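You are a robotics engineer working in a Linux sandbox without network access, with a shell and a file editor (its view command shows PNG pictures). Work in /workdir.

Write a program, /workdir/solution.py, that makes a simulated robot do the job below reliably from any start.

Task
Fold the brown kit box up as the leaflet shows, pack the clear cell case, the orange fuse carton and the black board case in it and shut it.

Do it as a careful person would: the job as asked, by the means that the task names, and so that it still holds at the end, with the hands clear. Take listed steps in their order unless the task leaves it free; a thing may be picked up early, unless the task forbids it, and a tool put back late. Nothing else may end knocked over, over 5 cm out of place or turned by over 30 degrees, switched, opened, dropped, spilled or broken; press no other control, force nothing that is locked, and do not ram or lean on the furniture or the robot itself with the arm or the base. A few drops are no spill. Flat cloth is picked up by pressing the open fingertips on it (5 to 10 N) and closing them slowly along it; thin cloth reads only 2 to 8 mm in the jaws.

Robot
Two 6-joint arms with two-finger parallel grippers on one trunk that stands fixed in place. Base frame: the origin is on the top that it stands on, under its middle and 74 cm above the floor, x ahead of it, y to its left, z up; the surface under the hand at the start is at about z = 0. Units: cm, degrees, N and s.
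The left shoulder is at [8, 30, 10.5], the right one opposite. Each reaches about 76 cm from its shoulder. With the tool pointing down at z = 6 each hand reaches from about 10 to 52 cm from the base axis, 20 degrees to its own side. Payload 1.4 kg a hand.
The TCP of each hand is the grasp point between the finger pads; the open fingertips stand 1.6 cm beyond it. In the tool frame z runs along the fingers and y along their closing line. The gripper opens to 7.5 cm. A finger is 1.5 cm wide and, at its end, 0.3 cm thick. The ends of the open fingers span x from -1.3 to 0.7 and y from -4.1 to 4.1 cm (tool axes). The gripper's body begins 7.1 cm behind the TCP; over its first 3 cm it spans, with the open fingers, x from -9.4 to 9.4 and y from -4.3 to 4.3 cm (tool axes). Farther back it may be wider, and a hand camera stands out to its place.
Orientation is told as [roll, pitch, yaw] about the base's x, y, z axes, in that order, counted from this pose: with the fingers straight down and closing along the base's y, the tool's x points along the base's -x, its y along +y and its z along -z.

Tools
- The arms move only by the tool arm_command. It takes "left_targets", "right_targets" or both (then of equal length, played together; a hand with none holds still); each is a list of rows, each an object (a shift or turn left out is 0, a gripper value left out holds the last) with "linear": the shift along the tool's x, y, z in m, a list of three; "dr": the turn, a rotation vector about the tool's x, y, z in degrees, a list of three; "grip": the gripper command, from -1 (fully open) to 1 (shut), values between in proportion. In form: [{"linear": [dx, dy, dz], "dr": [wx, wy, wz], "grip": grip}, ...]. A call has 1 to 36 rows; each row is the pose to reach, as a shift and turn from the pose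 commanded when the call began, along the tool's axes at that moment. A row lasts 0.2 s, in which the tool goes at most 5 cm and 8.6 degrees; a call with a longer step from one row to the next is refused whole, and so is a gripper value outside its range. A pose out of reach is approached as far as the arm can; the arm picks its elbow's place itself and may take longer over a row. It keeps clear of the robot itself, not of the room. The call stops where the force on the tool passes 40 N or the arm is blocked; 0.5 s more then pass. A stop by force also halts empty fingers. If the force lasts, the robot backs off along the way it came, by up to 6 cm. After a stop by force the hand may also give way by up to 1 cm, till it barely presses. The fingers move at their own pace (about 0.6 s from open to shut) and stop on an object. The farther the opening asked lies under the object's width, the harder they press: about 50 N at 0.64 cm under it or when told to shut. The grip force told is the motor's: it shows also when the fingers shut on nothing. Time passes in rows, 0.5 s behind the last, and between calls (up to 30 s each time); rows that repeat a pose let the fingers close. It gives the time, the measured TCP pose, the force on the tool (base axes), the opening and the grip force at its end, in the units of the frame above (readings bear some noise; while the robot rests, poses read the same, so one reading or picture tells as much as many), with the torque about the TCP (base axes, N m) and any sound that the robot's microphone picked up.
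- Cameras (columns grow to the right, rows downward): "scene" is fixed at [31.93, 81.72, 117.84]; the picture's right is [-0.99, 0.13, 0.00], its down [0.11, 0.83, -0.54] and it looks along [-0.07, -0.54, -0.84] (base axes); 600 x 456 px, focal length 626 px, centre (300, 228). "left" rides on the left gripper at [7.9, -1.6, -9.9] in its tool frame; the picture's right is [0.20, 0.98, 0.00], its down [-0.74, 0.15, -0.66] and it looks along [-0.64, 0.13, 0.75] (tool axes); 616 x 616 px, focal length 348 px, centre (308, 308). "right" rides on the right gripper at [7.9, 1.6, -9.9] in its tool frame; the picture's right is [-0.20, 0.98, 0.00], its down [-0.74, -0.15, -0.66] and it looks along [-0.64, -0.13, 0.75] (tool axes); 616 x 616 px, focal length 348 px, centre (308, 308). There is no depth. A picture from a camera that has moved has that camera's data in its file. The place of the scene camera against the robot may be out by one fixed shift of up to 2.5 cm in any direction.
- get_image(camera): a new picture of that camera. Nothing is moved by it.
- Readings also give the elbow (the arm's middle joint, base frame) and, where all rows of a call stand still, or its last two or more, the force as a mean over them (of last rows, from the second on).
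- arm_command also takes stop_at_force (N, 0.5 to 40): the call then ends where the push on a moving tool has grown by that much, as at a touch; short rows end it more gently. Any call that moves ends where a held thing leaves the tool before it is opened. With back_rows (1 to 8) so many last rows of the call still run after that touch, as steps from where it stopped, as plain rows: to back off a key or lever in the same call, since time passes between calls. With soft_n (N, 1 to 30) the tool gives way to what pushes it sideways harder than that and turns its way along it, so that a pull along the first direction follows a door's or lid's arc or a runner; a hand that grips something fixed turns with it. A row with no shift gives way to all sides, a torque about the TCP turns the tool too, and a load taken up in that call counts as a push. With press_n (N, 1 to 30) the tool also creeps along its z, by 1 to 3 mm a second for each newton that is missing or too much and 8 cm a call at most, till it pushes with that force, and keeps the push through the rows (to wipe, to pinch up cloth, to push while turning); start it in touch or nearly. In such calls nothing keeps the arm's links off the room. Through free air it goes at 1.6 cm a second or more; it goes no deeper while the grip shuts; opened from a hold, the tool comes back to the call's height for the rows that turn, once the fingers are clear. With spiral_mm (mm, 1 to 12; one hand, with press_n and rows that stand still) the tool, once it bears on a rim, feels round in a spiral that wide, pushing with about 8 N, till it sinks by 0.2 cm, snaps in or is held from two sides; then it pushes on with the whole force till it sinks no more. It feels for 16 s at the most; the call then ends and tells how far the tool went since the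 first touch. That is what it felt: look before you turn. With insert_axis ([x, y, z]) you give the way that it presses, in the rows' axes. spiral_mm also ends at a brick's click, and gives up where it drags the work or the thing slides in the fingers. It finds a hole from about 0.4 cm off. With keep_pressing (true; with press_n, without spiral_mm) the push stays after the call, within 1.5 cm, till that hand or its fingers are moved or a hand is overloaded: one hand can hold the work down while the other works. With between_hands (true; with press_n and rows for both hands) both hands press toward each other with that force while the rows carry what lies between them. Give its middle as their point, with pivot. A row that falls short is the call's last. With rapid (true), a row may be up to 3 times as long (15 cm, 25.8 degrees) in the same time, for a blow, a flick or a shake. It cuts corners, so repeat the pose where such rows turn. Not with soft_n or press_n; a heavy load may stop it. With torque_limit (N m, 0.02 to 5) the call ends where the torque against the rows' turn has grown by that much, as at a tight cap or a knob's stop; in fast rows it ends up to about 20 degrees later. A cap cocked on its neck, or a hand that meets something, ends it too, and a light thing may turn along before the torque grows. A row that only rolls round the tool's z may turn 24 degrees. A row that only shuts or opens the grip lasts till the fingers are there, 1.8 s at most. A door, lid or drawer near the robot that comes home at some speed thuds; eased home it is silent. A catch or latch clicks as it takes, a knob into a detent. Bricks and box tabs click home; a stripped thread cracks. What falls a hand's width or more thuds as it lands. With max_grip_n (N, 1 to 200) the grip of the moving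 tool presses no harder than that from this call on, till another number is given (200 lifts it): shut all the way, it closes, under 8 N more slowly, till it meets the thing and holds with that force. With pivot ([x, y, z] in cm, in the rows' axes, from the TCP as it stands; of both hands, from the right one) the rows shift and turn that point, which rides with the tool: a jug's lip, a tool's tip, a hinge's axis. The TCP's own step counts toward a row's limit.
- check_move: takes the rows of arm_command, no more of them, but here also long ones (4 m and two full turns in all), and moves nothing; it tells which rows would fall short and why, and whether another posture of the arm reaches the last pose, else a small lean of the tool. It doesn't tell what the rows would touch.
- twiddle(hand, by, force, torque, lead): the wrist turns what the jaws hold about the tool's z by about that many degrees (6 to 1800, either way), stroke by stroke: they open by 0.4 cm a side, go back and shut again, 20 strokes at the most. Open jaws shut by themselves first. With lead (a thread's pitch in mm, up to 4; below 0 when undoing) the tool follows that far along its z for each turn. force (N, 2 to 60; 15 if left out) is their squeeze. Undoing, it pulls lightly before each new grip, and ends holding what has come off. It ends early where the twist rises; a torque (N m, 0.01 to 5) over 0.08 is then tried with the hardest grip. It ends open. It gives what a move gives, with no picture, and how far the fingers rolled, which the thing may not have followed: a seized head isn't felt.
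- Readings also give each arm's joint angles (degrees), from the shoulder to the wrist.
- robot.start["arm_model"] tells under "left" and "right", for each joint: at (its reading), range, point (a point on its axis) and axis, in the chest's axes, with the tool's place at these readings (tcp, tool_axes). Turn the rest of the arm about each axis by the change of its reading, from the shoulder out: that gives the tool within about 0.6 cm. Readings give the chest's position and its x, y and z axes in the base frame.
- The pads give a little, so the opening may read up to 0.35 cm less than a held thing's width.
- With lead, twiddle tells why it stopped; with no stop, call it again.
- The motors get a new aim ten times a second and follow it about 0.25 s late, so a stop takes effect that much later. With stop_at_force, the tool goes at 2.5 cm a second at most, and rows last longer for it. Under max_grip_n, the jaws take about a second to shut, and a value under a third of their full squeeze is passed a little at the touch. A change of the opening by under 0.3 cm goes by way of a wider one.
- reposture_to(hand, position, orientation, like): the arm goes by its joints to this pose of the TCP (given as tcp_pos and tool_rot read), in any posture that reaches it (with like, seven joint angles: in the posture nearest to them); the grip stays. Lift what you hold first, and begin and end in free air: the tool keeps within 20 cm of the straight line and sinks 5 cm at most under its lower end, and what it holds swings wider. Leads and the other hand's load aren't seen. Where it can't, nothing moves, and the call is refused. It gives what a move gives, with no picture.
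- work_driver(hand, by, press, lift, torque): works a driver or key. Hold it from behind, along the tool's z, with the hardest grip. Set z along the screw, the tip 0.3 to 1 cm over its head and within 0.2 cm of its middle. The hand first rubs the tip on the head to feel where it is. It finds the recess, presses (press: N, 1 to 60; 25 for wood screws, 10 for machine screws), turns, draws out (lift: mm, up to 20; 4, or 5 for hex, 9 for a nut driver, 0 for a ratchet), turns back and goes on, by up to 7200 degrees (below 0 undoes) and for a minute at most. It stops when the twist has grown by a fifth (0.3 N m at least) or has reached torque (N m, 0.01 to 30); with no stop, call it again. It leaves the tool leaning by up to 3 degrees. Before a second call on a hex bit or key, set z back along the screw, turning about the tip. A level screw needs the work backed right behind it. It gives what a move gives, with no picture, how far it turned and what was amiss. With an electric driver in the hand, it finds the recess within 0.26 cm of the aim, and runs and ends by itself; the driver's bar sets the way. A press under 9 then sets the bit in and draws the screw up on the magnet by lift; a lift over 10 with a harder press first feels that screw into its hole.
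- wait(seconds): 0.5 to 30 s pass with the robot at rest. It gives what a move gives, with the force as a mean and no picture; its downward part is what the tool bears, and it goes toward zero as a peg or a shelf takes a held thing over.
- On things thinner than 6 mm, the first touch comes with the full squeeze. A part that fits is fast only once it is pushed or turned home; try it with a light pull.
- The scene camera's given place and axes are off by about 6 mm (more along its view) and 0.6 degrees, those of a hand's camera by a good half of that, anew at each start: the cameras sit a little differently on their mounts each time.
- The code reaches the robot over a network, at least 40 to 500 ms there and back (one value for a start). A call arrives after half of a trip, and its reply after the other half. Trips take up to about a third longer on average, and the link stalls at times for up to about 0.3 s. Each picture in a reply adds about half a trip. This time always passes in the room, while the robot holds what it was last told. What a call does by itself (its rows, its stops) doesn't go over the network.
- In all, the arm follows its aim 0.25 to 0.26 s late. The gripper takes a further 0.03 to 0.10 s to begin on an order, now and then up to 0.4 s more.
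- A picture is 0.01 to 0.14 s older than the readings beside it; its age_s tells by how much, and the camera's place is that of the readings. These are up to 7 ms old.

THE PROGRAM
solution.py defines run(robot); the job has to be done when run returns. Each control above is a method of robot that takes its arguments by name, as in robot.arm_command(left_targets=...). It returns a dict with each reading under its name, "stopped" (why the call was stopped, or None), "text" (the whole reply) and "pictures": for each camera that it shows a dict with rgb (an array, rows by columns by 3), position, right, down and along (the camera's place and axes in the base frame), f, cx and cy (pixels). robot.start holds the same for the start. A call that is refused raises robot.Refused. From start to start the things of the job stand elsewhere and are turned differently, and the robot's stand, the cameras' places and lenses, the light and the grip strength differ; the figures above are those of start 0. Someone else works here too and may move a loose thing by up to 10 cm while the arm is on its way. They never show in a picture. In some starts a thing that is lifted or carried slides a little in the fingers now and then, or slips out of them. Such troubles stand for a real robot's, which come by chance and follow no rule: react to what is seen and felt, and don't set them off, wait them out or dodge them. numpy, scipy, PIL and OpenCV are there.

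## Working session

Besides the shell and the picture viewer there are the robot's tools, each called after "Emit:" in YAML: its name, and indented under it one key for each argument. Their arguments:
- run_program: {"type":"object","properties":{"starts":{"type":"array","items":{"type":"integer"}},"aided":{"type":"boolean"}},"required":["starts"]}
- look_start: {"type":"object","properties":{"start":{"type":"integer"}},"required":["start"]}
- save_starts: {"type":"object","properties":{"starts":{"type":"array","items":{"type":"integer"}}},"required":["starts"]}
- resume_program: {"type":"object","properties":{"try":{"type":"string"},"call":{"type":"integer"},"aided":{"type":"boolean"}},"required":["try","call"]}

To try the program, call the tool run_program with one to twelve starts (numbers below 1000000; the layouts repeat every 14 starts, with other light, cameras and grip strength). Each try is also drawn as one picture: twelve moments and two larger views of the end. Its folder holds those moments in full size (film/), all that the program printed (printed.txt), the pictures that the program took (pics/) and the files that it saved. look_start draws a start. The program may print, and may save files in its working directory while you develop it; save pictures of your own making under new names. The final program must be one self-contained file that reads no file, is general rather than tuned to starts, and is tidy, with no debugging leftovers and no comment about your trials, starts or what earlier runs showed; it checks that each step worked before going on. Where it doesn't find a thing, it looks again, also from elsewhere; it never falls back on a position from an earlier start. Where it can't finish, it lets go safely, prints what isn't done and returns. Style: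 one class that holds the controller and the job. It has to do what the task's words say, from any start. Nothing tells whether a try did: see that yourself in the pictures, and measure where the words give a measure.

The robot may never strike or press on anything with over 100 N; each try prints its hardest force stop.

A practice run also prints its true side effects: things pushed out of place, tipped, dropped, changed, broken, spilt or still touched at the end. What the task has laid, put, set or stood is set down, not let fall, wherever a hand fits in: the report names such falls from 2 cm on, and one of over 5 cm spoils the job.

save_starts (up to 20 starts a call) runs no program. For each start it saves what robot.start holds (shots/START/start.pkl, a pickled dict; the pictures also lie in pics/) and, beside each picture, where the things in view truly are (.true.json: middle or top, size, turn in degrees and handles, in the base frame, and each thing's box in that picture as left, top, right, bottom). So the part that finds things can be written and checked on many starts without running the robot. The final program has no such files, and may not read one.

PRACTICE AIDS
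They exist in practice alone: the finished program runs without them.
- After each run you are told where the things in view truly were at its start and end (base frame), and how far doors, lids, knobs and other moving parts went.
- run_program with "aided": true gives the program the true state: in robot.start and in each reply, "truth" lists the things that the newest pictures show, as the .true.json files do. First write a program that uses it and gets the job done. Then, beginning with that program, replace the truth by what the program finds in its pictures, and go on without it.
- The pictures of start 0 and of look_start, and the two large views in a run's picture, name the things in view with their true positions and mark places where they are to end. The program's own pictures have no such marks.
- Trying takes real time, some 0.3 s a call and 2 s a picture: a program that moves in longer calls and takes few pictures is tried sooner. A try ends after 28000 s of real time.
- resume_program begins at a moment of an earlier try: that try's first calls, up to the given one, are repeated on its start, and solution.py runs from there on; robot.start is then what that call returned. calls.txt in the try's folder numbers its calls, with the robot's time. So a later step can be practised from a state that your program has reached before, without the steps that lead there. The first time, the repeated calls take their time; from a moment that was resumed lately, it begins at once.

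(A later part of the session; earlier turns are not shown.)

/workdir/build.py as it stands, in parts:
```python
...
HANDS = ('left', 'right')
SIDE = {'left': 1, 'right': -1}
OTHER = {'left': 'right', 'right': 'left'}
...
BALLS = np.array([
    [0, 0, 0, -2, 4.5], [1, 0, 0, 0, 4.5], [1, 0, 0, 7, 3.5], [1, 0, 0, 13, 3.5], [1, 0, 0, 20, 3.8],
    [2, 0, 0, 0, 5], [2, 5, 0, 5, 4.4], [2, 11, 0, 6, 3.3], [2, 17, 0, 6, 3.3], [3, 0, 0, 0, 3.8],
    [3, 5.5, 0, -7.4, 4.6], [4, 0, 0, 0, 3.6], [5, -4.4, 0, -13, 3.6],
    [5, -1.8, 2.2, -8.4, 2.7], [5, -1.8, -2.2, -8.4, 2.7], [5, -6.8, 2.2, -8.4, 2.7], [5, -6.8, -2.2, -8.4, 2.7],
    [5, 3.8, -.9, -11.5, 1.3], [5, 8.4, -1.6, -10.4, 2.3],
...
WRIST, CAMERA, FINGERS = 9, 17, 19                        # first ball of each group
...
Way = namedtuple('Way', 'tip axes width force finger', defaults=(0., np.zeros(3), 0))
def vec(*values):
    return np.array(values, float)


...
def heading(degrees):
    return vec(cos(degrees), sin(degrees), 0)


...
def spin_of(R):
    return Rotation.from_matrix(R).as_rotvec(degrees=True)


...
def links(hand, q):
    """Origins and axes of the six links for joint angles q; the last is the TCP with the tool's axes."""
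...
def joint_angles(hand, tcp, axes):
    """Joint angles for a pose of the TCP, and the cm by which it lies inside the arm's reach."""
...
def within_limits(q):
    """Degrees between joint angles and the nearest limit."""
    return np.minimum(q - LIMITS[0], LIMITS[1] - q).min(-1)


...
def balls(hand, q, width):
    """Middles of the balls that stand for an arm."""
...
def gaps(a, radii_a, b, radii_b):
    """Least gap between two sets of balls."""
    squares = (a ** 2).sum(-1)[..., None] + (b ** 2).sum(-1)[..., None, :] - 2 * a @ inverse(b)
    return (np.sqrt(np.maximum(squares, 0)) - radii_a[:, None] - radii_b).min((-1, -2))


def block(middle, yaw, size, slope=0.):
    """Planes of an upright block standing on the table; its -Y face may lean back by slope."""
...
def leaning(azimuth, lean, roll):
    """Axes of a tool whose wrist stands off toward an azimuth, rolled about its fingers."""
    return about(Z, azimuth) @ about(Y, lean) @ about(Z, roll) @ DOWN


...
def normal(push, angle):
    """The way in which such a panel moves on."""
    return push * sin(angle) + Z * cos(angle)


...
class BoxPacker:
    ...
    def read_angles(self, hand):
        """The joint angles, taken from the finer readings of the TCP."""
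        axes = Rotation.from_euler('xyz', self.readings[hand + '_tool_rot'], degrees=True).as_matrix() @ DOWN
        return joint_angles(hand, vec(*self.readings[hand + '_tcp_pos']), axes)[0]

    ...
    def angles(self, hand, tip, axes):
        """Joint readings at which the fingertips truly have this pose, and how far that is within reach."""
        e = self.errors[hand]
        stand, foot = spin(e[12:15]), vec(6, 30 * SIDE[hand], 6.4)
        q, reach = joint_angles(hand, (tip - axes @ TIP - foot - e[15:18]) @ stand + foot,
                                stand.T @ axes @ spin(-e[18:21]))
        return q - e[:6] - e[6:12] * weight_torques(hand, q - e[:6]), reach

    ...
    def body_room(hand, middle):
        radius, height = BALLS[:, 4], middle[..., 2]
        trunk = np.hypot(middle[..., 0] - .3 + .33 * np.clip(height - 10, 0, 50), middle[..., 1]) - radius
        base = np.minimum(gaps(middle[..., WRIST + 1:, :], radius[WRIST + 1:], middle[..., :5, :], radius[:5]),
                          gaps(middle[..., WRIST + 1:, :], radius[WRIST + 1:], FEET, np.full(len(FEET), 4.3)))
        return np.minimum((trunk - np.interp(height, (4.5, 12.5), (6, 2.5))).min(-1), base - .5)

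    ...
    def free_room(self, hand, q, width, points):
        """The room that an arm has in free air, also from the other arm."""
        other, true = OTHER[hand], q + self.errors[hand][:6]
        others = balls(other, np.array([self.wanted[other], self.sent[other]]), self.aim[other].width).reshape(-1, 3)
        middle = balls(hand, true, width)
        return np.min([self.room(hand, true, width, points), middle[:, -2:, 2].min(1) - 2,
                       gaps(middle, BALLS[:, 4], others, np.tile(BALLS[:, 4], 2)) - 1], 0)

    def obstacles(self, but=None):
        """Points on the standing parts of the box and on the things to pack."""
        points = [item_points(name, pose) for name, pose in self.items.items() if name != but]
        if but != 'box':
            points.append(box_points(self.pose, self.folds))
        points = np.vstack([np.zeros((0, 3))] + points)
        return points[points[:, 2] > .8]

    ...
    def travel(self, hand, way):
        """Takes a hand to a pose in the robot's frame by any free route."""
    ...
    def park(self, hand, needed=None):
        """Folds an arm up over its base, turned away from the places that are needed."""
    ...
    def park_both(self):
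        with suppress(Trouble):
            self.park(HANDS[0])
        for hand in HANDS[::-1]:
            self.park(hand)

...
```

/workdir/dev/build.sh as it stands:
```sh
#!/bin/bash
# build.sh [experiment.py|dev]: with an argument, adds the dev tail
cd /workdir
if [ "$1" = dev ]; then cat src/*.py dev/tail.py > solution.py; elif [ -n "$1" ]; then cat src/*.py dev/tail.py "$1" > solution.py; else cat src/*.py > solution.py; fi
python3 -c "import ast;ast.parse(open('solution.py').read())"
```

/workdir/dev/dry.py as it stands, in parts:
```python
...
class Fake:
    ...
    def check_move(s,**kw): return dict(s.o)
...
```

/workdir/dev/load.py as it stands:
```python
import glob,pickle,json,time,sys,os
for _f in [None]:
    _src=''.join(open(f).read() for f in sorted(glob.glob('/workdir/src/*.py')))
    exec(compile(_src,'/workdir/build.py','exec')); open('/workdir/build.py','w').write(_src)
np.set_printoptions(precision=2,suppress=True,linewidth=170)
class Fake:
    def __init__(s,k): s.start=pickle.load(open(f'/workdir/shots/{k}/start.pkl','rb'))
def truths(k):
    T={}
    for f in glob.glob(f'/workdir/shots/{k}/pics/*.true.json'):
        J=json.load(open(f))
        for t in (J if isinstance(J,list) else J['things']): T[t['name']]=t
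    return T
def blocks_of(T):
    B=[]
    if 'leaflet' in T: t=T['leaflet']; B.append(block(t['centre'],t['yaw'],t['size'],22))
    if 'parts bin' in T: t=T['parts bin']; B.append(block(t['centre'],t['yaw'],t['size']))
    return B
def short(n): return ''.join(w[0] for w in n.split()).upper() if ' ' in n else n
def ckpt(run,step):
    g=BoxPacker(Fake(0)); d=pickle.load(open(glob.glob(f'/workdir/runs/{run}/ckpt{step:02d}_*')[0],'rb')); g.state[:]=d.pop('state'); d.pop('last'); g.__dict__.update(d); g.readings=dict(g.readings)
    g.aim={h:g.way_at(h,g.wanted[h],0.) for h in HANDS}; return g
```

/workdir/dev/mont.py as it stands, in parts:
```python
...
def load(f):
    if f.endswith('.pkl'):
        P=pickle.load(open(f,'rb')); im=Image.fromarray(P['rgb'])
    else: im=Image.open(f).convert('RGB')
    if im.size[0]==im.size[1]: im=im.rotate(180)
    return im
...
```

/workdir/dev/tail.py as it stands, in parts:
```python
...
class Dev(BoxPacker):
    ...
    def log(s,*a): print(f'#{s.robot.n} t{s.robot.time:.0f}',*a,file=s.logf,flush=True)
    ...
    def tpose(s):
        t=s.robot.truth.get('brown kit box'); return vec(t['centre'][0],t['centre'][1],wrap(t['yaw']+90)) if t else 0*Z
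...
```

```bash
cd /workdir; sed -n 1,12p dev/sim.py | cut -c1-300; cat > exp/arms.py <<'E'

def run(robot):
    g=Dev(robot); T=g.robot.truth; rng=np.random.default_rng(int(abs(robot.start['pictures']['scene']['position'][0])*1e4)); out=[]
    g.blocks=[block((40,45),0,(90,30,24)),block((58,0),0,(26,100,24))] if False else []
    for n in ('leaflet','parts bin'):
        if n in T: t=T[n]; g.blocks.append(block(t['centre'],t['yaw'],np.array(t['size'])+[3,3,1]))
    g.pose=g.tpose(); g.park_both(); R=BALLS[:,4]
    def gap(h,q,w,o): return gaps(balls(h,q,w),R,o,R)
    for trial in range(22):
        s=HANDS[trial//11]; h=OTHER[s]
        try:
            g.park(h)
            for _ in range(500):
                tip=vec(rng.uniform(12,34),SIDE[s]*rng.uniform(-14,22),rng.uniform(8,11)); ax=leaning(rng.uniform(0,360),rng.uniform(0,36),rng.uniform(0,360))
                q,re=g.angles(s,tip,ax)
                if re>1 and within_limits(q)>4 and q[2]>25 and g.free_room(s,q[None],0.,g.obstacles())[0]>3: break
            if trial%11==10: g.park(s)
            else: g.travel(s,Way(tip,ax,float(rng.choice([0,0,4.5,7.5]))))
        except Trouble as e: g.log(e); continue
        qs,ws=g.read_angles(s),g.readings[s+'_gripper_width']; o=balls(s,qs,ws); q0=g.sent[h]; p0,R0=(x[5] for x in links(h,q0)); n=0
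        for _ in range(3000):
            ax=leaning(rng.uniform(0,360),rng.uniform(0,40),rng.uniform(0,360)); w=g.aim[h].width
            end=o[rng.integers(2,len(o))]*vec(1,1,0)+rng.normal(size=3)*vec(6,6,0)+Z*rng.uniform(1,16); d=heading(rng.uniform(0,360))+Z*rng.uniform(0,.5)
            tcp=end+np.linspace(22,-6,71)[:,None]*d
            q,reach=joint_angles(h,tcp,np.tile(ax,(71,1,1))); G=gap(h,q,w,o)
            if G[0]<7 or G.min()>-2: continue
            a=np.argmax(G<6.5); b=np.argmax(G<-2); q=q[a:b+1]
            if len(q)>26: q=q[np.linspace(0,len(q)-1,26).round().astype(int)]
            if reach[a:b+1].min()<.5 or within_limits(q).min()<2 or q[:,2].min()<22: continue
            lead=np.linspace(q0,q[0],10)[1:-1]; fine=np.linspace(q0,q[0],40)
            if gap(h,fine,w,o).min()<5 or g.body_room(h,balls(h,np.vstack([fine,q]),w)).min()<1.5: continue
            Q=np.vstack([lead,q]); p,A=(x[:,5] for x in links(h,Q))
            try: t=robot.check_move(**{h+'_targets':[{'linear':a.tolist(),'dr':b.tolist()} for a,b in zip((p-p0)@R0/100,spin_of(R0.T@A))]})['text']
            except robot.Refused as e: t='REF '+str(e)
            out.append((h,Q,w,qs,ws,t)); n+=1
            if n>=14: break
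        pickle.dump(out,open('probe.pkl','wb'))
    g.park_both(); print(len(out))
E
bash dev/build.sh exp/arms.py
```

```text
"""dry run on a kinematic stand-in with drawn pictures: python3 dev/sim.py START [file]; log in /tmp/dry/START/log.txt"""
import sys,os,pickle,json,glob,time
os.environ['OMP_NUM_THREADS']='1'
K=int(sys.argv[1]); SRC=sys.argv[2] if len(sys.argv)>2 else '/workdir/solution.py'
os.makedirs(f'/tmp/dry/{K}',exist_ok=True); os.chdir(f'/tmp/dry/{K}'); open('sol.py','w').write(open(SRC).read())
exec(compile(open('sol.py').read(),'sol.py','exec')); cv2.setNumThreads(1)
LEAF={0:(49.3,-5.3,-136),1:(62,9,-130),2:(55.9,4.2,-139),3:(49.4,-1.8,-125),4:(58,10,-138),5:(61,9.6,-133),6:(53.1,-4,-133),7:(58,5,-135),8:(64,9.5,-146),9:(54.7,-15.6,-85),10:(53.8,-17.4,-83),11:(50.7,1.1,-126),12:(54.7,8.8,-142),13:(57.4,5.5,-141)}
def truths(k):
    T={}
    for f in glob.glob(f'/workdir/shots/{k}/pics/*.true.json'):
        J=json.load(open(f))
        for t in (J if isinstance(J,list) else J['things']): T[t['name']]=t
```

Emit:
run_program:
  starts: [9,23,37,51]
  aided: true

```text
start 9: the program ran to its end; ended at 193 s after 318 calls; force stops 0; side effects: none; picture: runs/076_start9/film.png
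truly, at the start (base frame, cm): brown kit box middle [20.9, -14.1, 0.2], turned 139.0 degrees; clear cell case middle [0.9, -11.5, 1.2], turned 148.0 degrees; brown kit box inside top [20.8, -14.3, 0.3], turned 139.0 degrees; orange fuse carton middle [20.2, 21.5, 1.4], turned -114.0 degrees; black board case middle [10.8, -47.2, 1.1], turned 38.0 degrees; parts bin middle [53.5, 35.0, 6.3], turned -90.0 degrees; brown kit box left side middle [29.2, -21.5, 0.2], turned to 0.0 degrees (shut 90.0, open 0.0); brown kit box left front ear middle [34.8, -15.1, 0.2], turned to 0.0 degrees (shut 90.0, open 0.0); brown kit box left back ear middle [23.7, -27.7, 0.2], turned to 0.0 degrees (shut 90.0, open 0.0); leaflet middle [54.7, -15.6, 13.3], turned -85.0 degrees; brown kit box left lid wing middle [17.6, -33.2, 0.2], turned to 0.0 degrees (shut 90.0, open 0.0); brown kit box front wall middle [26.4, -7.8, 0.2], turned to -0.0 degrees (shut 90.0, open 0.0); brown kit box back wall middle [15.3, -20.4, 0.2], turned to -0.0 degrees (shut 90.0, open 0.0); brown kit box wall top middle [27.9, -6.1, 0.2], turned to -0.0 degrees (shut 90.0, open 0.0); brown kit box inner wall middle [29.4, -4.4, 0.2], turned to 0.0 degrees (shut 90.0, open 0.0); brown kit box lid middle [10.2, -26.3, 0.2], turned to -0.0 degrees (shut 90.0, open 0.0)
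truly, at the end (base frame, cm): brown kit box middle [20.9, -14.1, 0.2], turned 139.0 degrees; clear cell case middle [0.9, -11.5, 1.2], turned 148.0 degrees; brown kit box inside top [20.8, -14.3, 0.3], turned 139.0 degrees; orange fuse carton middle [20.2, 21.5, 1.4], turned -114.0 degrees; brown kit box left back ear middle [23.7, -27.7, 0.2], turned to 0.0 degrees (shut 90.0, open 0.0); brown kit box left lid wing middle [17.6, -33.2, 0.2], turned to 0.0 degrees (shut 90.0, open 0.0); brown kit box back wall middle [15.3, -20.4, 0.2], turned to -0.0 degrees (shut 90.0, open 0.0); brown kit box lid middle [10.2, -26.3, 0.2], turned to -0.0 degrees (shut 90.0, open 0.0); brown kit box left side middle [29.2, -21.5, 0.2], turned to 0.0 degrees (shut 90.0, open 0.0); brown kit box lid flap middle [5.3, -31.9, 0.2], turned to 0.0 degrees (shut 90.0, open 0.0); brown kit box left front ear middle [34.8, -15.1, 0.2], turned to 0.0 degrees (shut 90.0, open 0.0); brown kit box right lid wing middle [2.4, -19.8, 0.2], turned to 0.0 degrees (shut 90.0, open 0.0); brown kit box front wall middle [26.4, -7.8, 0.2], turned to -0.0 degrees (shut 90.0, open 0.0); brown kit box right side middle [12.5, -6.8, 0.2], turned to 0.0 degrees (shut 90.0, open 0.0); brown kit box wall top middle [27.9, -6.1, 0.2], turned to -0.0 degrees (shut 90.0, open 0.0); brown kit box inner wall middle [29.4, -4.4, 0.2], turned to 0.0 degrees (shut 90.0, open 0.0)
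truly, parts that move: brown kit box left side turns from 90 (shut) to 0 (open) degrees: 0 at the start, 0 to 0 on the way, 0 at the end; brown kit box left front ear turns from 90 (shut) to 0 (open) degrees: 0 at the start, 0 to 0 on the way, 0 at the end; brown kit box left back ear turns from 90 (shut) to 0 (open) degrees: 0 at the start, 0 to 0 on the way, 0 at the end; brown kit box left lid wing turns from 90 (shut) to 0 (open) degrees: 0 at the start, 0 to 0 on the way, 0 at the end; brown kit box front wall turns from 90 (shut) to 0 (open) degrees: -0 at the start, -0 to -0 on the way, -0 at the end; brown kit box back wall turns from 90 (shut) to 0 (open) degrees: -0 at the start, -0 to -0 on the way, -0 at the end; brown kit box wall top turns from 90 (shut) to 0 (open) degrees: -0 at the start, -0 to -0 on the way, -0 at the end; brown kit box inner wall turns from 90 (shut) to 0 (open) degrees: 0 at the start, 0 to 0 on the way, 0 at the end
282

start 23: the program ran to its end; ended at 251 s after 323 calls; force stops 0; side effects: none; picture: runs/076_start23/film.png
truly, at the start (base frame, cm): brown kit box middle [20.9, -14.1, 0.2], turned 139.0 degrees; clear cell case middle [0.9, -11.5, 1.2], turned 148.0 degrees; brown kit box inside top [20.8, -14.3, 0.3], turned 139.0 degrees; orange fuse carton middle [20.2, 21.5, 1.4], turned -114.0 degrees; black board case middle [10.8, -47.2, 1.1], turned 38.0 degrees; parts bin middle [53.5, 35.0, 6.3], turned -90.0 degrees; brown kit box left side middle [29.2, -21.5, 0.2], turned to 0.0 degrees (shut 90.0, open 0.0); brown kit box left front ear middle [34.8, -15.1, 0.2], turned to 0.0 degrees (shut 90.0, open 0.0); brown kit box left back ear middle [23.7, -27.7, 0.2], turned to 0.0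 degrees (shut 90.0, open 0.0); leaflet middle [54.7, -15.6, 13.3], turned -85.0 degrees; brown kit box left lid wing middle [17.6, -33.2, 0.2], turned to 0.0 degrees (shut 90.0, open 0.0); brown kit box front wall middle [26.4, -7.8, 0.2], turned to -0.0 degrees (shut 90.0, open 0.0); brown kit box back wall middle [15.3, -20.4, 0.2], turned to -0.0 degrees (shut 90.0, open 0.0); brown kit box wall top middle [27.9, -6.1, 0.2], turned to -0.0 degrees (shut 90.0, open 0.0); brown kit box inner wall middle [29.4, -4.4, 0.2], turned to 0.0 degrees (shut 90.0, open 0.0); brown kit box lid middle [10.2, -26.3, 0.2], turned to -0.0 degrees (shut 90.0, open 0.0)
truly, at the end (base frame, cm): brown kit box middle [20.9, -14.1, 0.2], turned 139.0 degrees; clear cell case middle [0.9, -11.5, 1.2], turned 148.0 degrees; brown kit box inside top [20.8, -14.3, 0.3], turned 139.0 degrees; black board case middle [10.8, -47.2, 1.1], turned 38.0 degrees; brown kit box left back ear middle [23.7, -27.7, 0.2], turned to 0.0 degrees (shut 90.0, open 0.0); brown kit box left lid wing middle [17.6, -33.2, 0.2], turned to 0.0 degrees (shut 90.0, open 0.0); brown kit box back wall middle [15.3, -20.4, 0.2], turned to -0.0 degrees (shut 90.0, open 0.0); brown kit box lid middle [10.2, -26.3, 0.2], turned to -0.0 degrees (shut 90.0, open 0.0); brown kit box left side middle [29.2, -21.5, 0.2], turned to 0.0 degrees (shut 90.0, open 0.0); brown kit box lid flap middle [5.3, -31.9, 0.2], turned to 0.0 degrees (shut 90.0, open 0.0); brown kit box left front ear middle [34.8, -15.1, 0.2], turned to 0.0 degrees (shut 90.0, open 0.0); brown kit box right lid wing middle [2.4, -19.8, 0.2], turned to 0.0 degrees (shut 90.0, open 0.0); brown kit box right back ear middle [7.1, -13.1, 0.2], turned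 to 0.0 degrees (shut 90.0, open 0.0); brown kit box front wall middle [26.4, -7.8, 0.2], turned to -0.0 degrees (shut 90.0, open 0.0); brown kit box right side middle [12.5, -6.8, 0.2], turned to 0.0 degrees (shut 90.0, open 0.0); brown kit box wall top middle [27.9, -6.1, 0.2], turned to -0.0 degrees (shut 90.0, open 0.0)
truly, parts that move: brown kit box left side turns from 90 (shut) to 0 (open) degrees: 0 at the start, 0 to 0 on the way, 0 at the end; brown kit box left front ear turns from 90 (shut) to 0 (open) degrees: 0 at the start, 0 to 0 on the way, 0 at the end; brown kit box left back ear turns from 90 (shut) to 0 (open) degrees: 0 at the start, 0 to 0 on the way, 0 at the end; brown kit box left lid wing turns from 90 (shut) to 0 (open) degrees: 0 at the start, 0 to 0 on the way, 0 at the end; brown kit box front wall turns from 90 (shut) to 0 (open) degrees: -0 at the start, -0 to -0 on the way, -0 at the end; brown kit box back wall turns from 90 (shut) to 0 (open) degrees: -0 at the start, -0 to -0 on the way, -0 at the end; brown kit box wall top turns from 90 (shut) to 0 (open) degrees: -0 at the start, -0 to -0 on the way, -0 at the end; brown kit box inner wall turns from 90 (shut) to 0 (open) degrees: 0 at the start, 0 to 0 on the way, 0 at the end
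289

start 37: the program ran to its end; ended at 229 s after 323 calls; force stops 0; side effects: none; picture: runs/076_start37/film.png
truly, at the start (base frame, cm): brown kit box middle [20.9, -14.1, 0.2], turned 139.0 degrees; clear cell case middle [0.9, -11.5, 1.2], turned 148.0 degrees; brown kit box inside top [20.8, -14.3, 0.3], turned 139.0 degrees; orange fuse carton middle [20.2, 21.5, 1.4], turned -114.0 degrees; black board case middle [10.8, -47.2, 1.1], turned 38.0 degrees; parts bin middle [53.5, 35.0, 6.3], turned -90.0 degrees; brown kit box left side middle [29.2, -21.5, 0.2], turned to 0.0 degrees (shut 90.0, open 0.0); brown kit box left front ear middle [34.8, -15.1, 0.2], turned to 0.0 degrees (shut 90.0, open 0.0); brown kit box left back ear middle [23.7, -27.7, 0.2], turned to 0.0 degrees (shut 90.0, open 0.0); leaflet middle [54.7, -15.6, 13.3], turned -85.0 degrees; brown kit box left lid wing middle [17.6, -33.2, 0.2], turned to 0.0 degrees (shut 90.0, open 0.0); brown kit box front wall middle [26.4, -7.8, 0.2], turned to -0.0 degrees (shut 90.0, open 0.0); brown kit box back wall middle [15.3, -20.4, 0.2], turned to -0.0 degrees (shut 90.0, open 0.0); brown kit box wall top middle [27.9, -6.1, 0.2], turned to -0.0 degrees (shut 90.0, open 0.0); brown kit box inner wall middle [29.4, -4.4, 0.2], turned to 0.0 degrees (shut 90.0, open 0.0); brown kit box lid middle [10.2, -26.3, 0.2], turned to -0.0 degrees (shut 90.0, open 0.0)
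truly, at the end (base frame, cm): brown kit box middle [20.9, -14.1, 0.2], turned 139.0 degrees; clear cell case middle [0.9, -11.5, 1.2], turned 148.0 degrees; brown kit box inside top [20.8, -14.3, 0.3], turned 139.0 degrees; orange fuse carton middle [20.2, 21.5, 1.4], turned -114.0 degrees; black board case middle [10.8, -47.2, 1.1], turned 38.0 degrees; brown kit box left back ear middle [23.7, -27.7, 0.2], turned to 0.0 degrees (shut 90.0, open 0.0); brown kit box left lid wing middle [17.6, -33.2, 0.2], turned to 0.0 degrees (shut 90.0, open 0.0); brown kit box back wall middle [15.3, -20.4, 0.2], turned to -0.0 degrees (shut 90.0, open 0.0); brown kit box lid middle [10.2, -26.3, 0.2], turned to -0.0 degrees (shut 90.0, open 0.0); brown kit box left side middle [29.2, -21.5, 0.2], turned to 0.0 degrees (shut 90.0, open 0.0); brown kit box lid flap middle [5.3, -31.9, 0.2], turned to 0.0 degrees (shut 90.0, open 0.0); brown kit box left front ear middle [34.8, -15.1, 0.2], turned to 0.0 degrees (shut 90.0, open 0.0); brown kit box right lid wing middle [2.4, -19.8, 0.2], turned to 0.0 degrees (shut 90.0, open 0.0); brown kit box right back ear middle [7.1, -13.1, 0.2], turned to 0.0 degrees (shut 90.0, open 0.0); brown kit box front wall middle [26.4, -7.8, 0.2], turned to -0.0 degrees (shut 90.0, open 0.0); brown kit box right side middle [12.5, -6.8, 0.2], turned to 0.0 degrees (shut 90.0, open 0.0)
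truly, parts that move: brown kit box left side turns from 90 (shut) to 0 (open) degrees: 0 at the start, 0 to 0 on the way, 0 at the end; brown kit box left front ear turns from 90 (shut) to 0 (open) degrees: 0 at the start, 0 to 0 on the way, 0 at the end; brown kit box left back ear turns from 90 (shut) to 0 (open) degrees: 0 at the start, 0 to 0 on the way, 0 at the end; brown kit box left lid wing turns from 90 (shut) to 0 (open) degrees: 0 at the start, 0 to 0 on the way, 0 at the end; brown kit box front wall turns from 90 (shut) to 0 (open) degrees: -0 at the start, -0 to -0 on the way, -0 at the end; brown kit box back wall turns from 90 (shut) to 0 (open) degrees: -0 at the start, -0 to -0 on the way, -0 at the end; brown kit box wall top turns from 90 (shut) to 0 (open) degrees: -0 at the start, -0 to -0 on the way, -0 at the end; brown kit box inner wall turns from 90 (shut) to 0 (open) degrees: 0 at the start, 0 to 0 on the way, 0 at the end
291

start 51: the program ran to its end; ended at 242 s after 326 calls; force stops 0; side effects: none; picture: runs/076_start51/film.png
truly, at the start (base frame, cm): brown kit box middle [20.9, -14.1, 0.2], turned 139.0 degrees; clear cell case middle [0.9, -11.5, 1.2], turned 148.0 degrees; brown kit box inside top [20.8, -14.3, 0.3], turned 139.0 degrees; orange fuse carton middle [20.2, 21.5, 1.4], turned -114.0 degrees; black board case middle [10.8, -47.2, 1.1], turned 38.0 degrees; parts bin middle [53.5, 35.0, 6.3], turned -90.0 degrees; brown kit box left side middle [29.2, -21.5, 0.2], turned to 0.0 degrees (shut 90.0, open 0.0); brown kit box left front ear middle [34.8, -15.1, 0.2], turned to 0.0 degrees (shut 90.0, open 0.0); brown kit box left back ear middle [23.7, -27.7, 0.2], turned to 0.0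 degrees (shut 90.0, open 0.0); leaflet middle [54.7, -15.6, 13.3], turned -85.0 degrees; brown kit box left lid wing middle [17.6, -33.2, 0.2], turned to 0.0 degrees (shut 90.0, open 0.0); brown kit box front wall middle [26.4, -7.8, 0.2], turned to -0.0 degrees (shut 90.0, open 0.0); brown kit box back wall middle [15.3, -20.4, 0.2], turned to -0.0 degrees (shut 90.0, open 0.0); brown kit box wall top middle [27.9, -6.1, 0.2], turned to -0.0 degrees (shut 90.0, open 0.0); brown kit box inner wall middle [29.4, -4.4, 0.2], turned to 0.0 degrees (shut 90.0, open 0.0); brown kit box lid middle [10.2, -26.3, 0.2], turned to -0.0 degrees (shut 90.0, open 0.0)
truly, at the end (base frame, cm): brown kit box middle [20.9, -14.1, 0.2], turned 139.0 degrees; clear cell case middle [0.9, -11.5, 1.2], turned 148.0 degrees; brown kit box inside top [20.8, -14.3, 0.3], turned 139.0 degrees; orange fuse carton middle [15.1, 29.3, 1.4], turned -110.0 degrees; black board case middle [10.8, -47.2, 1.1], turned 38.0 degrees; brown kit box left back ear middle [23.7, -27.7, 0.2], turned to 0.0 degrees (shut 90.0, open 0.0); brown kit box left lid wing middle [17.6, -33.2, 0.2], turned to 0.0 degrees (shut 90.0, open 0.0); brown kit box back wall middle [15.3, -20.4, 0.2], turned to -0.0 degrees (shut 90.0, open 0.0); brown kit box lid middle [10.2, -26.3, 0.2], turned to -0.0 degrees (shut 90.0, open 0.0); brown kit box left side middle [29.2, -21.5, 0.2], turned to 0.0 degrees (shut 90.0, open 0.0); brown kit box lid flap middle [5.3, -31.9, 0.2], turned to 0.0 degrees (shut 90.0, open 0.0); brown kit box left front ear middle [34.8, -15.1, 0.2], turned to 0.0 degrees (shut 90.0, open 0.0); brown kit box right lid wing middle [2.4, -19.8, 0.2], turned to 0.0 degrees (shut 90.0, open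 0.0); brown kit box right back ear middle [7.1, -13.1, 0.2], turned to 0.0 degrees (shut 90.0, open 0.0); brown kit box front wall middle [26.4, -7.8, 0.2], turned to -0.0 degrees (shut 90.0, open 0.0); brown kit box right side middle [12.5, -6.8, 0.2], turned to 0.0 degrees (shut 90.0, open 0.0)
truly, parts that move: brown kit box left side turns from 90 (shut) to 0 (open) degrees: 0 at the start, 0 to 0 on the way, 0 at the end; brown kit box left front ear turns from 90 (shut) to 0 (open) degrees: 0 at the start, 0 to 0 on the way, 0 at the end; brown kit box left back ear turns from 90 (shut) to 0 (open) degrees: 0 at the start, 0 to 0 on the way, 0 at the end; brown kit box left lid wing turns from 90 (shut) to 0 (open) degrees: 0 at the start, 0 to 0 on the way, 0 at the end; brown kit box front wall turns from 90 (shut) to 0 (open) degrees: -0 at the start, -0 to -0 on the way, -0 at the end; brown kit box back wall turns from 90 (shut) to 0 (open) degrees: -0 at the start, -0 to -0 on the way, -0 at the end; brown kit box wall top turns from 90 (shut) to 0 (open) degrees: -0 at the start, -0 to -0 on the way, -0 at the end; brown kit box inner wall turns from 90 (shut) to 0 (open) degrees: 0 at the start, 0 to 0 on the way, 0 at the end
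292
```

```bash
cd /workdir; cat > /tmp/fitarms.py <<'E'
exec(open('/workdir/dev/load.py').read())
import collections
D=[]; kinds=collections.Counter()
for k in (9,23,37,51):
    for h,Q,w,qs,ws,t in pickle.load(open(f'/workdir/runs/076_start{k}/probe.pkl','rb')):
        m=re.search(r'\(row (\d+): (.*?); short by ([\d.]+) cm and ([\d.]+)',t)
        kinds[m[2][:30] if m else t[:30]]+=1
        if m and 'other arm' in m[2] and int(m[1])>9:
            r=int(m[1])-1; p=links(h,Q[r-1:r+1])[0][:,5]; L=np.linalg.norm(p[1]-p[0]); f=np.clip(1-float(m[3])/L,0,1)
            D.append((h,Q[r-1]+f*(Q[r]-Q[r-1]),w,qs,ws,1,L,float(m[3])))
        elif not m and 'every' in t: D.append((h,Q[-1],w,qs,ws,0,0,0))
print(kinds)
pickle.dump(D,open('/tmp/armsD.pkl','wb'))
R=BALLS[:,4]; res=collections.defaultdict(list); allg=[]
for h,q,w,qs,ws,hit,L,s in D:
    a,b=balls(h,q,w),balls(OTHER[h],qs,ws); G=np.linalg.norm(a[:,None]-b,axis=2)-R[:,None]-R; i,j=np.unravel_index(G.argmin(),G.shape)
    if hit: res[tuple(sorted((i,j)))].append(G.min()); allg.append(G.min())
print(np.percentile(allg,[1,10,25,50,75,90,99,100]), np.median([d[6] for d in D if d[5]]),np.percentile([d[7] for d in D if d[5]],[10,50,90]))
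for key,v in sorted(res.items(),key=lambda kv:-np.max(kv[1]))[:28]: print([int(x) for x in key],len(v),np.percentile(v,[0,50,100]).round(1),end=' | ')
E
python3 /tmp/fitarms.py
```

```text
Counter({'the arm would meet the other a': 827, 'every row is in reach': 315, 'joint 4 at its end (1 is at th': 8, 'joint 6 at its end (1 is at th': 2, 'joint 4, 6 at its end (1 is at': 2})
[-1.96 -1.56 -1.1  -0.48  0.29  0.99  1.71  2.8 ] 0.4192690982258285 [0.3 0.5 0.8]
[8, 9] 3 [0.5 1.4 2.8] | [6, 10] 2 [0.9 1.8 2.7] | [10, 21] 25 [-0.6  0.5  2.2] | [8, 10] 24 [-0.3  0.7  2.1] | [5, 10] 1 [1.9 1.9 1.9] | [9, 10] 61 [0.2 1.2 1.8] | [10, 22] 8 [-1.4  0.1  1.6] | [11, 22] 4 [-0.7  0.1  1.5] | [10, 11] 43 [-1.5  0.   1.5] | [10, 15] 26 [-1.7  0.1  1.4] | [1, 16] 2 [0.6 1.  1.4] | [10, 10] 190 [-2.  -0.8  1.3] | [14, 20] 3 [-1.3 -0.7  1.3] | [9, 16] 1 [1.2 1.2 1.2] | [16, 20] 4 [-1.7 -1.7  1.2] | [2, 25] 1 [1.2 1.2 1.2] | [14, 22] 8 [-1.7 -0.7  1.1] | [2, 23] 1 [1.1 1.1 1.1] | [1, 26] 4 [0.4 0.6 1.1] | [10, 19] 12 [-1.5 -0.3  1. ] | [1, 15] 2 [0.9 1.  1. ] | [12, 22] 5 [-0.8 -0.4  1. ] | [13, 22] 4 [-1.7  0.5  1. ] | [1, 25] 2 [0.4 0.7 1. ] | [16, 22] 5 [-1.7 -1.2  0.9] | [1, 23] 3 [-0.3  0.   0.9] | [10, 20] 12 [-1.5 -0.6  0.9] | [10, 16] 27 [-1.8 -0.4  0.9] | 
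```

```bash
cd /workdir; cat > /tmp/fit2.py <<'E'
exec(open('/workdir/dev/load.py').read())
D=pickle.load(open('/tmp/armsD.pkl','rb'))
B0=np.vstack([BALLS,[[2,21,0,6,3.0],[3,0,0,-4,3.0],[3,4,0,-2,3.0],[2,2.5,0,5,3.5]]]); B0=np.vstack([B0[:],]); link=B0[:,0].astype(int); n=len(B0)
fing=np.zeros(n); fing[FINGERS:27]=np.sign(BALLS[FINGERS:,2]); cam=np.zeros(n,bool); cam[CAMERA:FINGERS]=True
def prep(h,q,w):
    p,R=links(h,q); return p[link],R[link]*np.where(cam[:,None,None],vec(1,SIDE[h],1),1),fing*w/2
A=[prep(h,q,w) for h,q,w,*_ in D]; Bq=[prep(OTHER[d[0]],d[3],d[4]) for d in D]; hit=np.array([d[5] for d in D],bool)
PA,RA,WA=map(np.array,zip(*A)); PB,RB,WB=map(np.array,zip(*Bq))
def ev(B):
    ca=PA+np.einsum('knij,knj->kni',RA,B[None,:,1:4]+WA[...,None]*Y); cb=PB+np.einsum('knij,knj->kni',RB,B[None,:,1:4]+WB[...,None]*Y)
    d=ca[:,:,None]-cb[:,None]; L=np.linalg.norm(d,axis=3); return d/L[...,None],L-B[:,4][:,None]-B[:,4]
B=B0.copy(); m=0*B; v=0*B
for it in range(260):
    u,G=ev(B); g=G.min((1,2)); T=max(.6*(1-it/150),.12); W=np.exp(-(G-g[:,None,None])/T); W/=W.sum((1,2),keepdims=True)
    e=np.where(hit,np.clip(g,-1,1)*np.where(g>0,3,1),np.clip(np.minimum(g,0),-1,0)); W*=e[:,None,None]
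    grad=0*B; grad[:,4]=-(W.sum((0,1))+W.sum((0,2)))
    grad[:,1:4]=np.einsum('kni,knij->nj',np.einsum('kab,kabi->kai',W,u),RA)-np.einsum('kni,knij->nj',np.einsum('kab,kabi->kbi',W,u),RB)
    grad[:,1:]+=.5*(B-B0)[:,1:]; grad[:13,2]=0; grad[27:,2]=0
    m=.8*m+.2*grad; v=.97*v+.03*grad**2; B-=.05*(1-it/280)*m/(np.sqrt(v/(1-.97**(it+1)))+1e-3)
g=ev(B)[1].min((1,2)); print(np.percentile(g[hit],[1,10,25,50,75,90,99,100]),np.percentile(g[~hit],[0,10,50]))
for k in range(n): print(k,B0[k,1:],B[k,1:].round(1))
pickle.dump(B,open('/tmp/Bfit.pkl','wb'))
E
time python3 /tmp/fit2.py
```

```text
[-1.09 -0.67 -0.4  -0.12  0.14  0.37  0.94  1.48] [-1.33 -0.71  0.07]
0 [ 0.   0.  -2.   4.5] [ 0.   0.  -2.   4.5]
1 [0.  0.  0.  4.5] [-1.   0.  -0.4  5.4]
2 [0.  0.  7.  3.5] [0.2 0.  6.1 4.2]
3 [ 0.   0.  13.   3.5] [ 0.4  0.  12.8  3.6]
4 [ 0.   0.  20.   3.8] [-0.   0.  20.   3.8]
5 [0. 0. 0. 5.] [0.6 0.  0.7 6.9]
6 [5.  0.  5.  4.4] [5.2 0.  4.9 4.7]
7 [11.   0.   6.   3.3] [12.1  0.   5.7  3.4]
8 [17.   0.   6.   3.3] [16.7  0.   5.8  3.3]
9 [0.  0.  0.  3.8] [-0.3  0.  -0.1  4.9]
10 [ 5.5  0.  -7.4  4.6] [ 7.2  0.  -8.   3.2]
11 [0.  0.  0.  3.6] [ 0.   0.  -0.1  3. ]
12 [ -4.4   0.  -13.    3.6] [ -4.    0.  -14.8   3.1]
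13 [-1.8  2.2 -8.4  2.7] [-0.1  3.  -7.6  0.6]
14 [-1.8 -2.2 -8.4  2.7] [-3.2 -3.6 -7.7  0.8]
15 [-6.8  2.2 -8.4  2.7] [-7.7  3.3 -8.9  1.1]
16 [-6.8 -2.2 -8.4  2.7] [-9.  -2.5 -8.7  1. ]
17 [  3.8  -0.9 -11.5   1.3] [  3.8  -1.8 -11.    0.6]
18 [  8.4  -1.6 -10.4   2.3] [  9.   -1.9 -11.1   1.3]
19 [-1.6  1.  -4.5  2.3] [-1.5  3.2 -6.8  0.6]
20 [-1.6 -1.  -4.5  2.3] [-0.4 -2.1 -6.8  0.9]
21 [-6.   1.  -5.   2.1] [-9.2  2.6 -6.1  0.9]
22 [-6.  -1.  -5.   2.1] [-8.7 -1.6 -4.9  0.9]
23 [-1.2  0.3 -1.4  1.7] [-1.6  2.6 -1.8  0.7]
24 [-1.2 -0.3 -1.4  1.7] [-1.5 -1.4 -2.2  0.5]
25 [0.  0.1 0.8 0.8] [-0.1  0.9  1.5  0.3]
26 [ 0.  -0.1  0.8  0.8] [-0.2 -2.   1.4  0.9]
27 [21.  0.  6.  3.] [21.2  0.   5.5  4.2]
28 [ 0.  0. -4.  3.] [ 0.5  0.  -3.8  4. ]
29 [ 4.  0. -2.  3.] [ 7.1  0.  -5.5  3.1]
30 [2.5 0.  5.  3.5] [2.5 0.  5.  3.5]
real	0m14.092s
user	0m13.965s
sys	0m0.328s
```

```bash
cd /workdir; cat > /tmp/fit3.py <<'E'
exec(open('/workdir/dev/load.py').read())
import collections
D=[d for d in pickle.load(open('/tmp/armsD.pkl','rb')) if d[5]]
Ls=np.array([np.linalg.norm(balls(h,q,w)[:,None]-balls(OTHER[h],qs,ws),axis=2) for h,q,w,qs,ws,*_ in D])
for extra in ([0,.9,.7,.3,.4,1.6,1.3,.7,1.1,1.2,.5],[0,.9,.7,.3,.4,1.6,1.3,.7,1.1,1.3,.7]):
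    R=BALLS[:,4]+np.r_[extra,np.zeros(16)]; G=Ls-R[:,None]-R; g=G.min((1,2)); print(np.percentile(g,[1,10,25,50,75,90,99,100]))
    print([(tuple(int(x) for x in np.unravel_index(G[k].argmin(),G[k].shape)),round(float(g[k]),1)) for k in np.argsort(-g)[:14]])
E
python3 /tmp/fit3.py; head -c 600 runs/075_start1/calls.txt; grep -n "other arm" runs/075_start*/log.txt | cut -c1-40,100-190 | head -24
```

```text
[-2.78 -2.17 -1.69 -1.1  -0.55 -0.15  0.82  1.73]
[((21, 10), 1.7), ((21, 10), 1.4), ((21, 10), 1.3), ((22, 10), 1.2), ((22, 10), 1.1), ((10, 6), 0.9), ((15, 10), 0.9), ((21, 10), 0.9), ((21, 10), 0.9), ((21, 10), 0.7), ((8, 10), 0.6), ((10, 21), 0.6), ((11, 10), 0.6), ((21, 10), 0.6)]
[-3.18 -2.51 -1.91 -1.3  -0.77 -0.35  0.62  1.53]
[((21, 10), 1.5), ((21, 10), 1.2), ((21, 10), 1.1), ((22, 10), 1.0), ((22, 10), 0.9), ((10, 6), 0.7), ((15, 10), 0.7), ((21, 10), 0.7), ((21, 10), 0.7), ((21, 10), 0.5), ((16, 1), 0.5), ((25, 2), 0.5), ((8, 10), 0.4), ((10, 21), 0.4)]
1 4.0 s arm_command
2 5.1 s reposture_to
3 9.2 s arm_command
4 10.2 s reposture_to
5 10.6 s get_image
6 15.9 s arm_command
7 17.2 s wait
8 17.5 s get_image
9 20.4 s arm_command
10 21.8 s wait
11 22.1 s get_image
12 25.4 s arm_command
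13 26.7 s wait
14 27.1 s get_image
15 30.9 s arm_command
16 32.3 s wait
17 32.6 s get_image
18 35.1 s arm_command
19 36.5 s wait
20 36.8 s get_image
21 39.3 s arm_command
22 40.6 s wait
23 41.0 s get_image
24 44.9 s arm_command
25 50.4 s arm_command
26 51.8 s arm_command
27 53.2 s wait
28 53.5 s get_image
29 57.0 s arm_command
30 58.3 s wait
31 58.7 s get_image
32runs/075_start0/log.txt:158:#274 t522   can: row 18 (row 18: the arm would meet the other arm; short by 2.4 cm and 6.0 degrees)'] [
runs/075_start0/log.txt:170:#299 t575   can: row 7 (row 7: the arm would meet the other arm; short by 0.6 cm and 0.0 degrees)'] [-0
runs/075_start0/log.txt:172:#300 t575   can: row 1 (row 1: the arm would meet the other arm; short by 0.4 cm and 1.0 degrees)'] [0.
runs/075_start2/log.txt:180:#336 t703   can: row 10 (row 10: the arm would meet the other arm; short by 0.4 cm and 0.0 degrees)'] [
runs/075_start2/log.txt:182:#337 t704   can: row 1 (row 1: the arm would meet the other arm; short by 0.4 cm and 1.0 degrees)'] [1.
runs/075_start4/log.txt:433:#341 t688   can: row 22 (row 22: the arm would meet the other arm; short by 2.0 cm and 4.0 degrees)', '
runs/075_start4/log.txt:435:#342 t689   can: row 1 (row 1: the arm would meet the other arm; short by 0.5 cm and 1.0 degrees)', 'st
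runs/075_start4/log.txt:436:#343 t690   w 1 (left hand): the arm was blocked (arm near the other arm); the commanded pose is now th
runs/075_start4/log.txt:464:#364 t740   can: row 9 (row 9: the arm would meet the other arm; short by 1.2 cm and 0.0 degrees)', 'st
runs/075_start4/log.txt:466:#365 t741   can: row 1 (row 1: the arm would meet the other arm; short by 0.5 cm and 1.0 degrees)', 'st
runs/075_start5/log.txt:167:#293 t581   can: row 8 (row 8: the arm would meet the other arm; short by 0.9 cm and 0.0 degrees)'] [0.
runs/075_start5/log.txt:169:#294 t582   can: row 1 (row 1: the arm would meet the other arm; short by 0.4 cm and 1.0 degrees)'] [1.
runs/075_start5/log.txt:286:#527 t1037  m can: row 8 (row 8: the arm would meet the other arm; short by 0.7 cm and 1.0 degrees)'] [
runs/075_start5/log.txt:288:#531 t1042  m can: row 2 (row 2: the arm would meet the other arm; short by 2.8 cm and 6.0 degrees)'] [
runs/075_start7/log.txt:152:#262 t597   can: row 7 (row 7: the arm would meet the other arm; short by 1.0 cm and 1.0 degrees)'] [0.
runs/075_start7/log.txt:154:#263 t598   can: row 1 (row 1: the arm would meet the other arm; short by 0.3 cm and 1.0 degrees)'] [1.
runs/075_start7/log.txt:256:#452 t1014  m can: row 8 (row 8: the arm would meet the other arm; short by 1.6 cm and 4.0 degrees)'] [
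runs/075_start7/log.txt:258:#455 t1018  m can: row 1 (row 1: the arm would meet the other arm; short by 0.8 cm and 1.0 degrees)'] [
runs/075_start8/log.txt:87:#135 t309    can: row 8 (row 8: the arm would meet the other arm; short by 0.5 cm and 1.0 degrees)'] [2.
runs/075_start9/log.txt:179:#318 t647    can: row 16 (row 16: the arm would meet the other arm; short by 1.1 cm and 1.0 degrees)'] 
runs/075_start9/log.txt:191:#342 t701    can: row 9 (row 9: the arm would meet the other arm; short by 1.2 cm and 0.0 degrees)'] [-
runs/075_start9/log.txt:296:#540 t1094   can: row 6 (row 6: the arm would meet the other arm; short by 0.3 cm and 1.0 degrees)'] [-
runs/075_start9/log.txt:298:#541 t1096   can: row 1 (row 1: the arm would meet the other arm; short by 0.4 cm and 1.0 degrees)'] [-
```

```bash
cd /workdir; grep -h -B2 -A4 "blocked" runs/075_start12/log.txt | grep -v "^#[0-9]* t[0-9]*     ! \['stops so far" | cut -c1-330 | head -12; echo; grep -h -B3 -A5 "force" runs/075_start10/log.txt | grep -v "^#[0-9]* t[0-9]*     ! \['stops so far" | cut -c1-330 | head -24
```

```text
#147 t265   down r [-3.1 12.   0.1] e[-0.1  0.3 -0.1] F[2. 1. 9.] w4.5 | 
#148 t267   bite r [-3.1 10.4  0.3] e[-0.1 -0.4  0.1] F[-4. 23.  3.] w4.6 | 
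#149 t271 LET GO Trouble('stopped in row 18 (right hand): the arm was blocked (hand on something outside); the commanded pose is now the measured one')
#151 t275     ! ['left hand out of reach, approached as far as the arm can: row 3 (row 3: joint 4 at its end (1 is at the shoulder); short by 1.0 cm and 0.0 degrees)', 'stops so far: 1'] [-2.7, 0.2, -3.0] [-0.6, 0.2, -0.3]

#241 t537   let go l [  0.1 -11.5   2.1] e[ 0.1  0.2 -0.4] F[ 2. 11.  0.] w4.5 | RS=7
#242 t539 LET GO Trouble('stopped in row 5 (left hand): the force on the tool passed its limit at 40 N (the readings are from after the stop); the commanded pose is now the measured one')
```

```bash
cd /workdir; grep -v "^#[0-9]* t[0-9]*     ! \['stops so far" runs/075_start10/log.txt | grep -A14 "^#24[12] " | cut -c1-260 | head -16; echo;  grep -v "^#[0-9]* t[0-9]*     ! \['stops so far" runs/075_start10/log.txt | grep -B3 -A5 "LET GO.*blocked" | cut -c1-260 | head -12; grep -h "left the tool" runs/07[0-5]*/log.txt | head -2 | cut -c1-400
```

```text
#241 t537   let go l [  0.1 -11.5   2.1] e[ 0.1  0.2 -0.4] F[ 2. 11.  0.] w4.5 | RS=7
#242 t539 LET GO Trouble('stopped in row 5 (left hand): the force on the tool passed its limit at 40 N (the readings are from after the stop); the commanded pose is now the measured one')
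#252 t560   search scene True [  23.3  -22.  -149.2] err [-1.2 -0.4 -1.2]
#256 t570   see right True 68 0 d [-0.1 -0.  -0.4] err [-1.3 -0.4 -1.6] {'RS': 7, 'RFE': 1, 'RBE': 0}
#257 t570 SAW RS 7/7±1.2 RFE 1/0±2.1 RBE -0/0±1.5 | 
#257 t570   station right side 0.37 [  23.2  -22.  -149.6] cpu1.3
#257 t570 PLAN right side [  23.2  -22.  -149.6] 0.5 left [  0.  -12.2   3.4] [ 0.   0.1 -1. ] -1 hold[0.  4.3 0.3][-0.  -0.4 -0.9]
#260 t578   see right True 63 0 d [ 0.1 -0.  -0.1] err [-1.2 -0.4 -1.7] 
#261 t580   take r [0.  4.4 1.2] e[ 0.   0.  -0.1] F[-1. -1.  4.] w0.0 | 
#262 t583   take r [0.  4.3 0. ] e[ 0.  -0.  -0.3] F[-1.  4. 26.] w0.0 | 
#266 t592   see left True 54 0 d [0. 0. 0.] err [-1.2 -0.4 -1.7] 
#267 t594   take l [  0.2 -12.2   3.4] e[ 0.2 -0.  -0.1] F[0. 2. 1.] w4.5 | 
#268 t596   down l [  0.2 -12.1   0.2] e[ 0.2 -0.4 -0.1] F[ 1.  2. 10.] w4.5 | 
#269 t598   bite l [  0.2 -10.3   0.4] e[0.2 0.5 0.1] F[  3. -13.   8.] w4.7 | 
#270 t602   lift l [ 0.2 -9.7  2. ] e[0.2 0.7 0.1] F[  0. -18.   3.] w4.7 | RS=31
#272 t607   let go l [  0.  -11.9   2.1] e[ 0.  -0.2 -0.4] F[ 3. 11.  1.] w4.5 | RS=14

#118 t265   take l [ -0.2 -12.    3.3] e[-0.2  0.2 -0.1] F[2. 7. 0.] w4.5 | 
#119 t266   down l [ -0.1 -12.    0.2] e[-0.1 -0.3 -0. ] F[ 1.  6. 11.] w4.5 | 
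#120 t268   bite l [ -0.2 -10.3   0.4] e[-0.2  0.5  0.2] F[  0. -15.   7.] w4.7 | 
#121 t273 LET GO Trouble('stopped in row 18 (left hand): the arm was blocked (hand on something outside); the commanded pose is now the measured one')
#131 t294   search scene True [  23.7  -22.  -149.4] err [-1.1 -0.3 -0.4]
#134 t302   see right True 52 0 d [ 0.1  0.  -0.2] err [-1.  -0.3 -0.7] {'RS': 0, 'RFE': 0, 'RBE': 1}
#135 t302 SAW RS 0/-0±0.7 RFE -0/0±1.0 RBE 1/0±1.7 | 
#139 t314   see left True 85 1 d [-0.1 -0.  -0.2] err [-1.1 -0.4 -0.9] 
#139 t314 CAL left True [ 0.7 -0.1  1.3 -1.5  0.3  2.5] [ 0.1 -1.  -0.5 -0.5  0.2 -0.1  0.   0.1 -0.2]
#30 t1393     ! stopped in row 1 (right hand): the held thing left the tool; the commanded pose is now the measured one ['stopped in row 1 (right hand): the held thing left the tool; the commanded pose is now the measured one']
```

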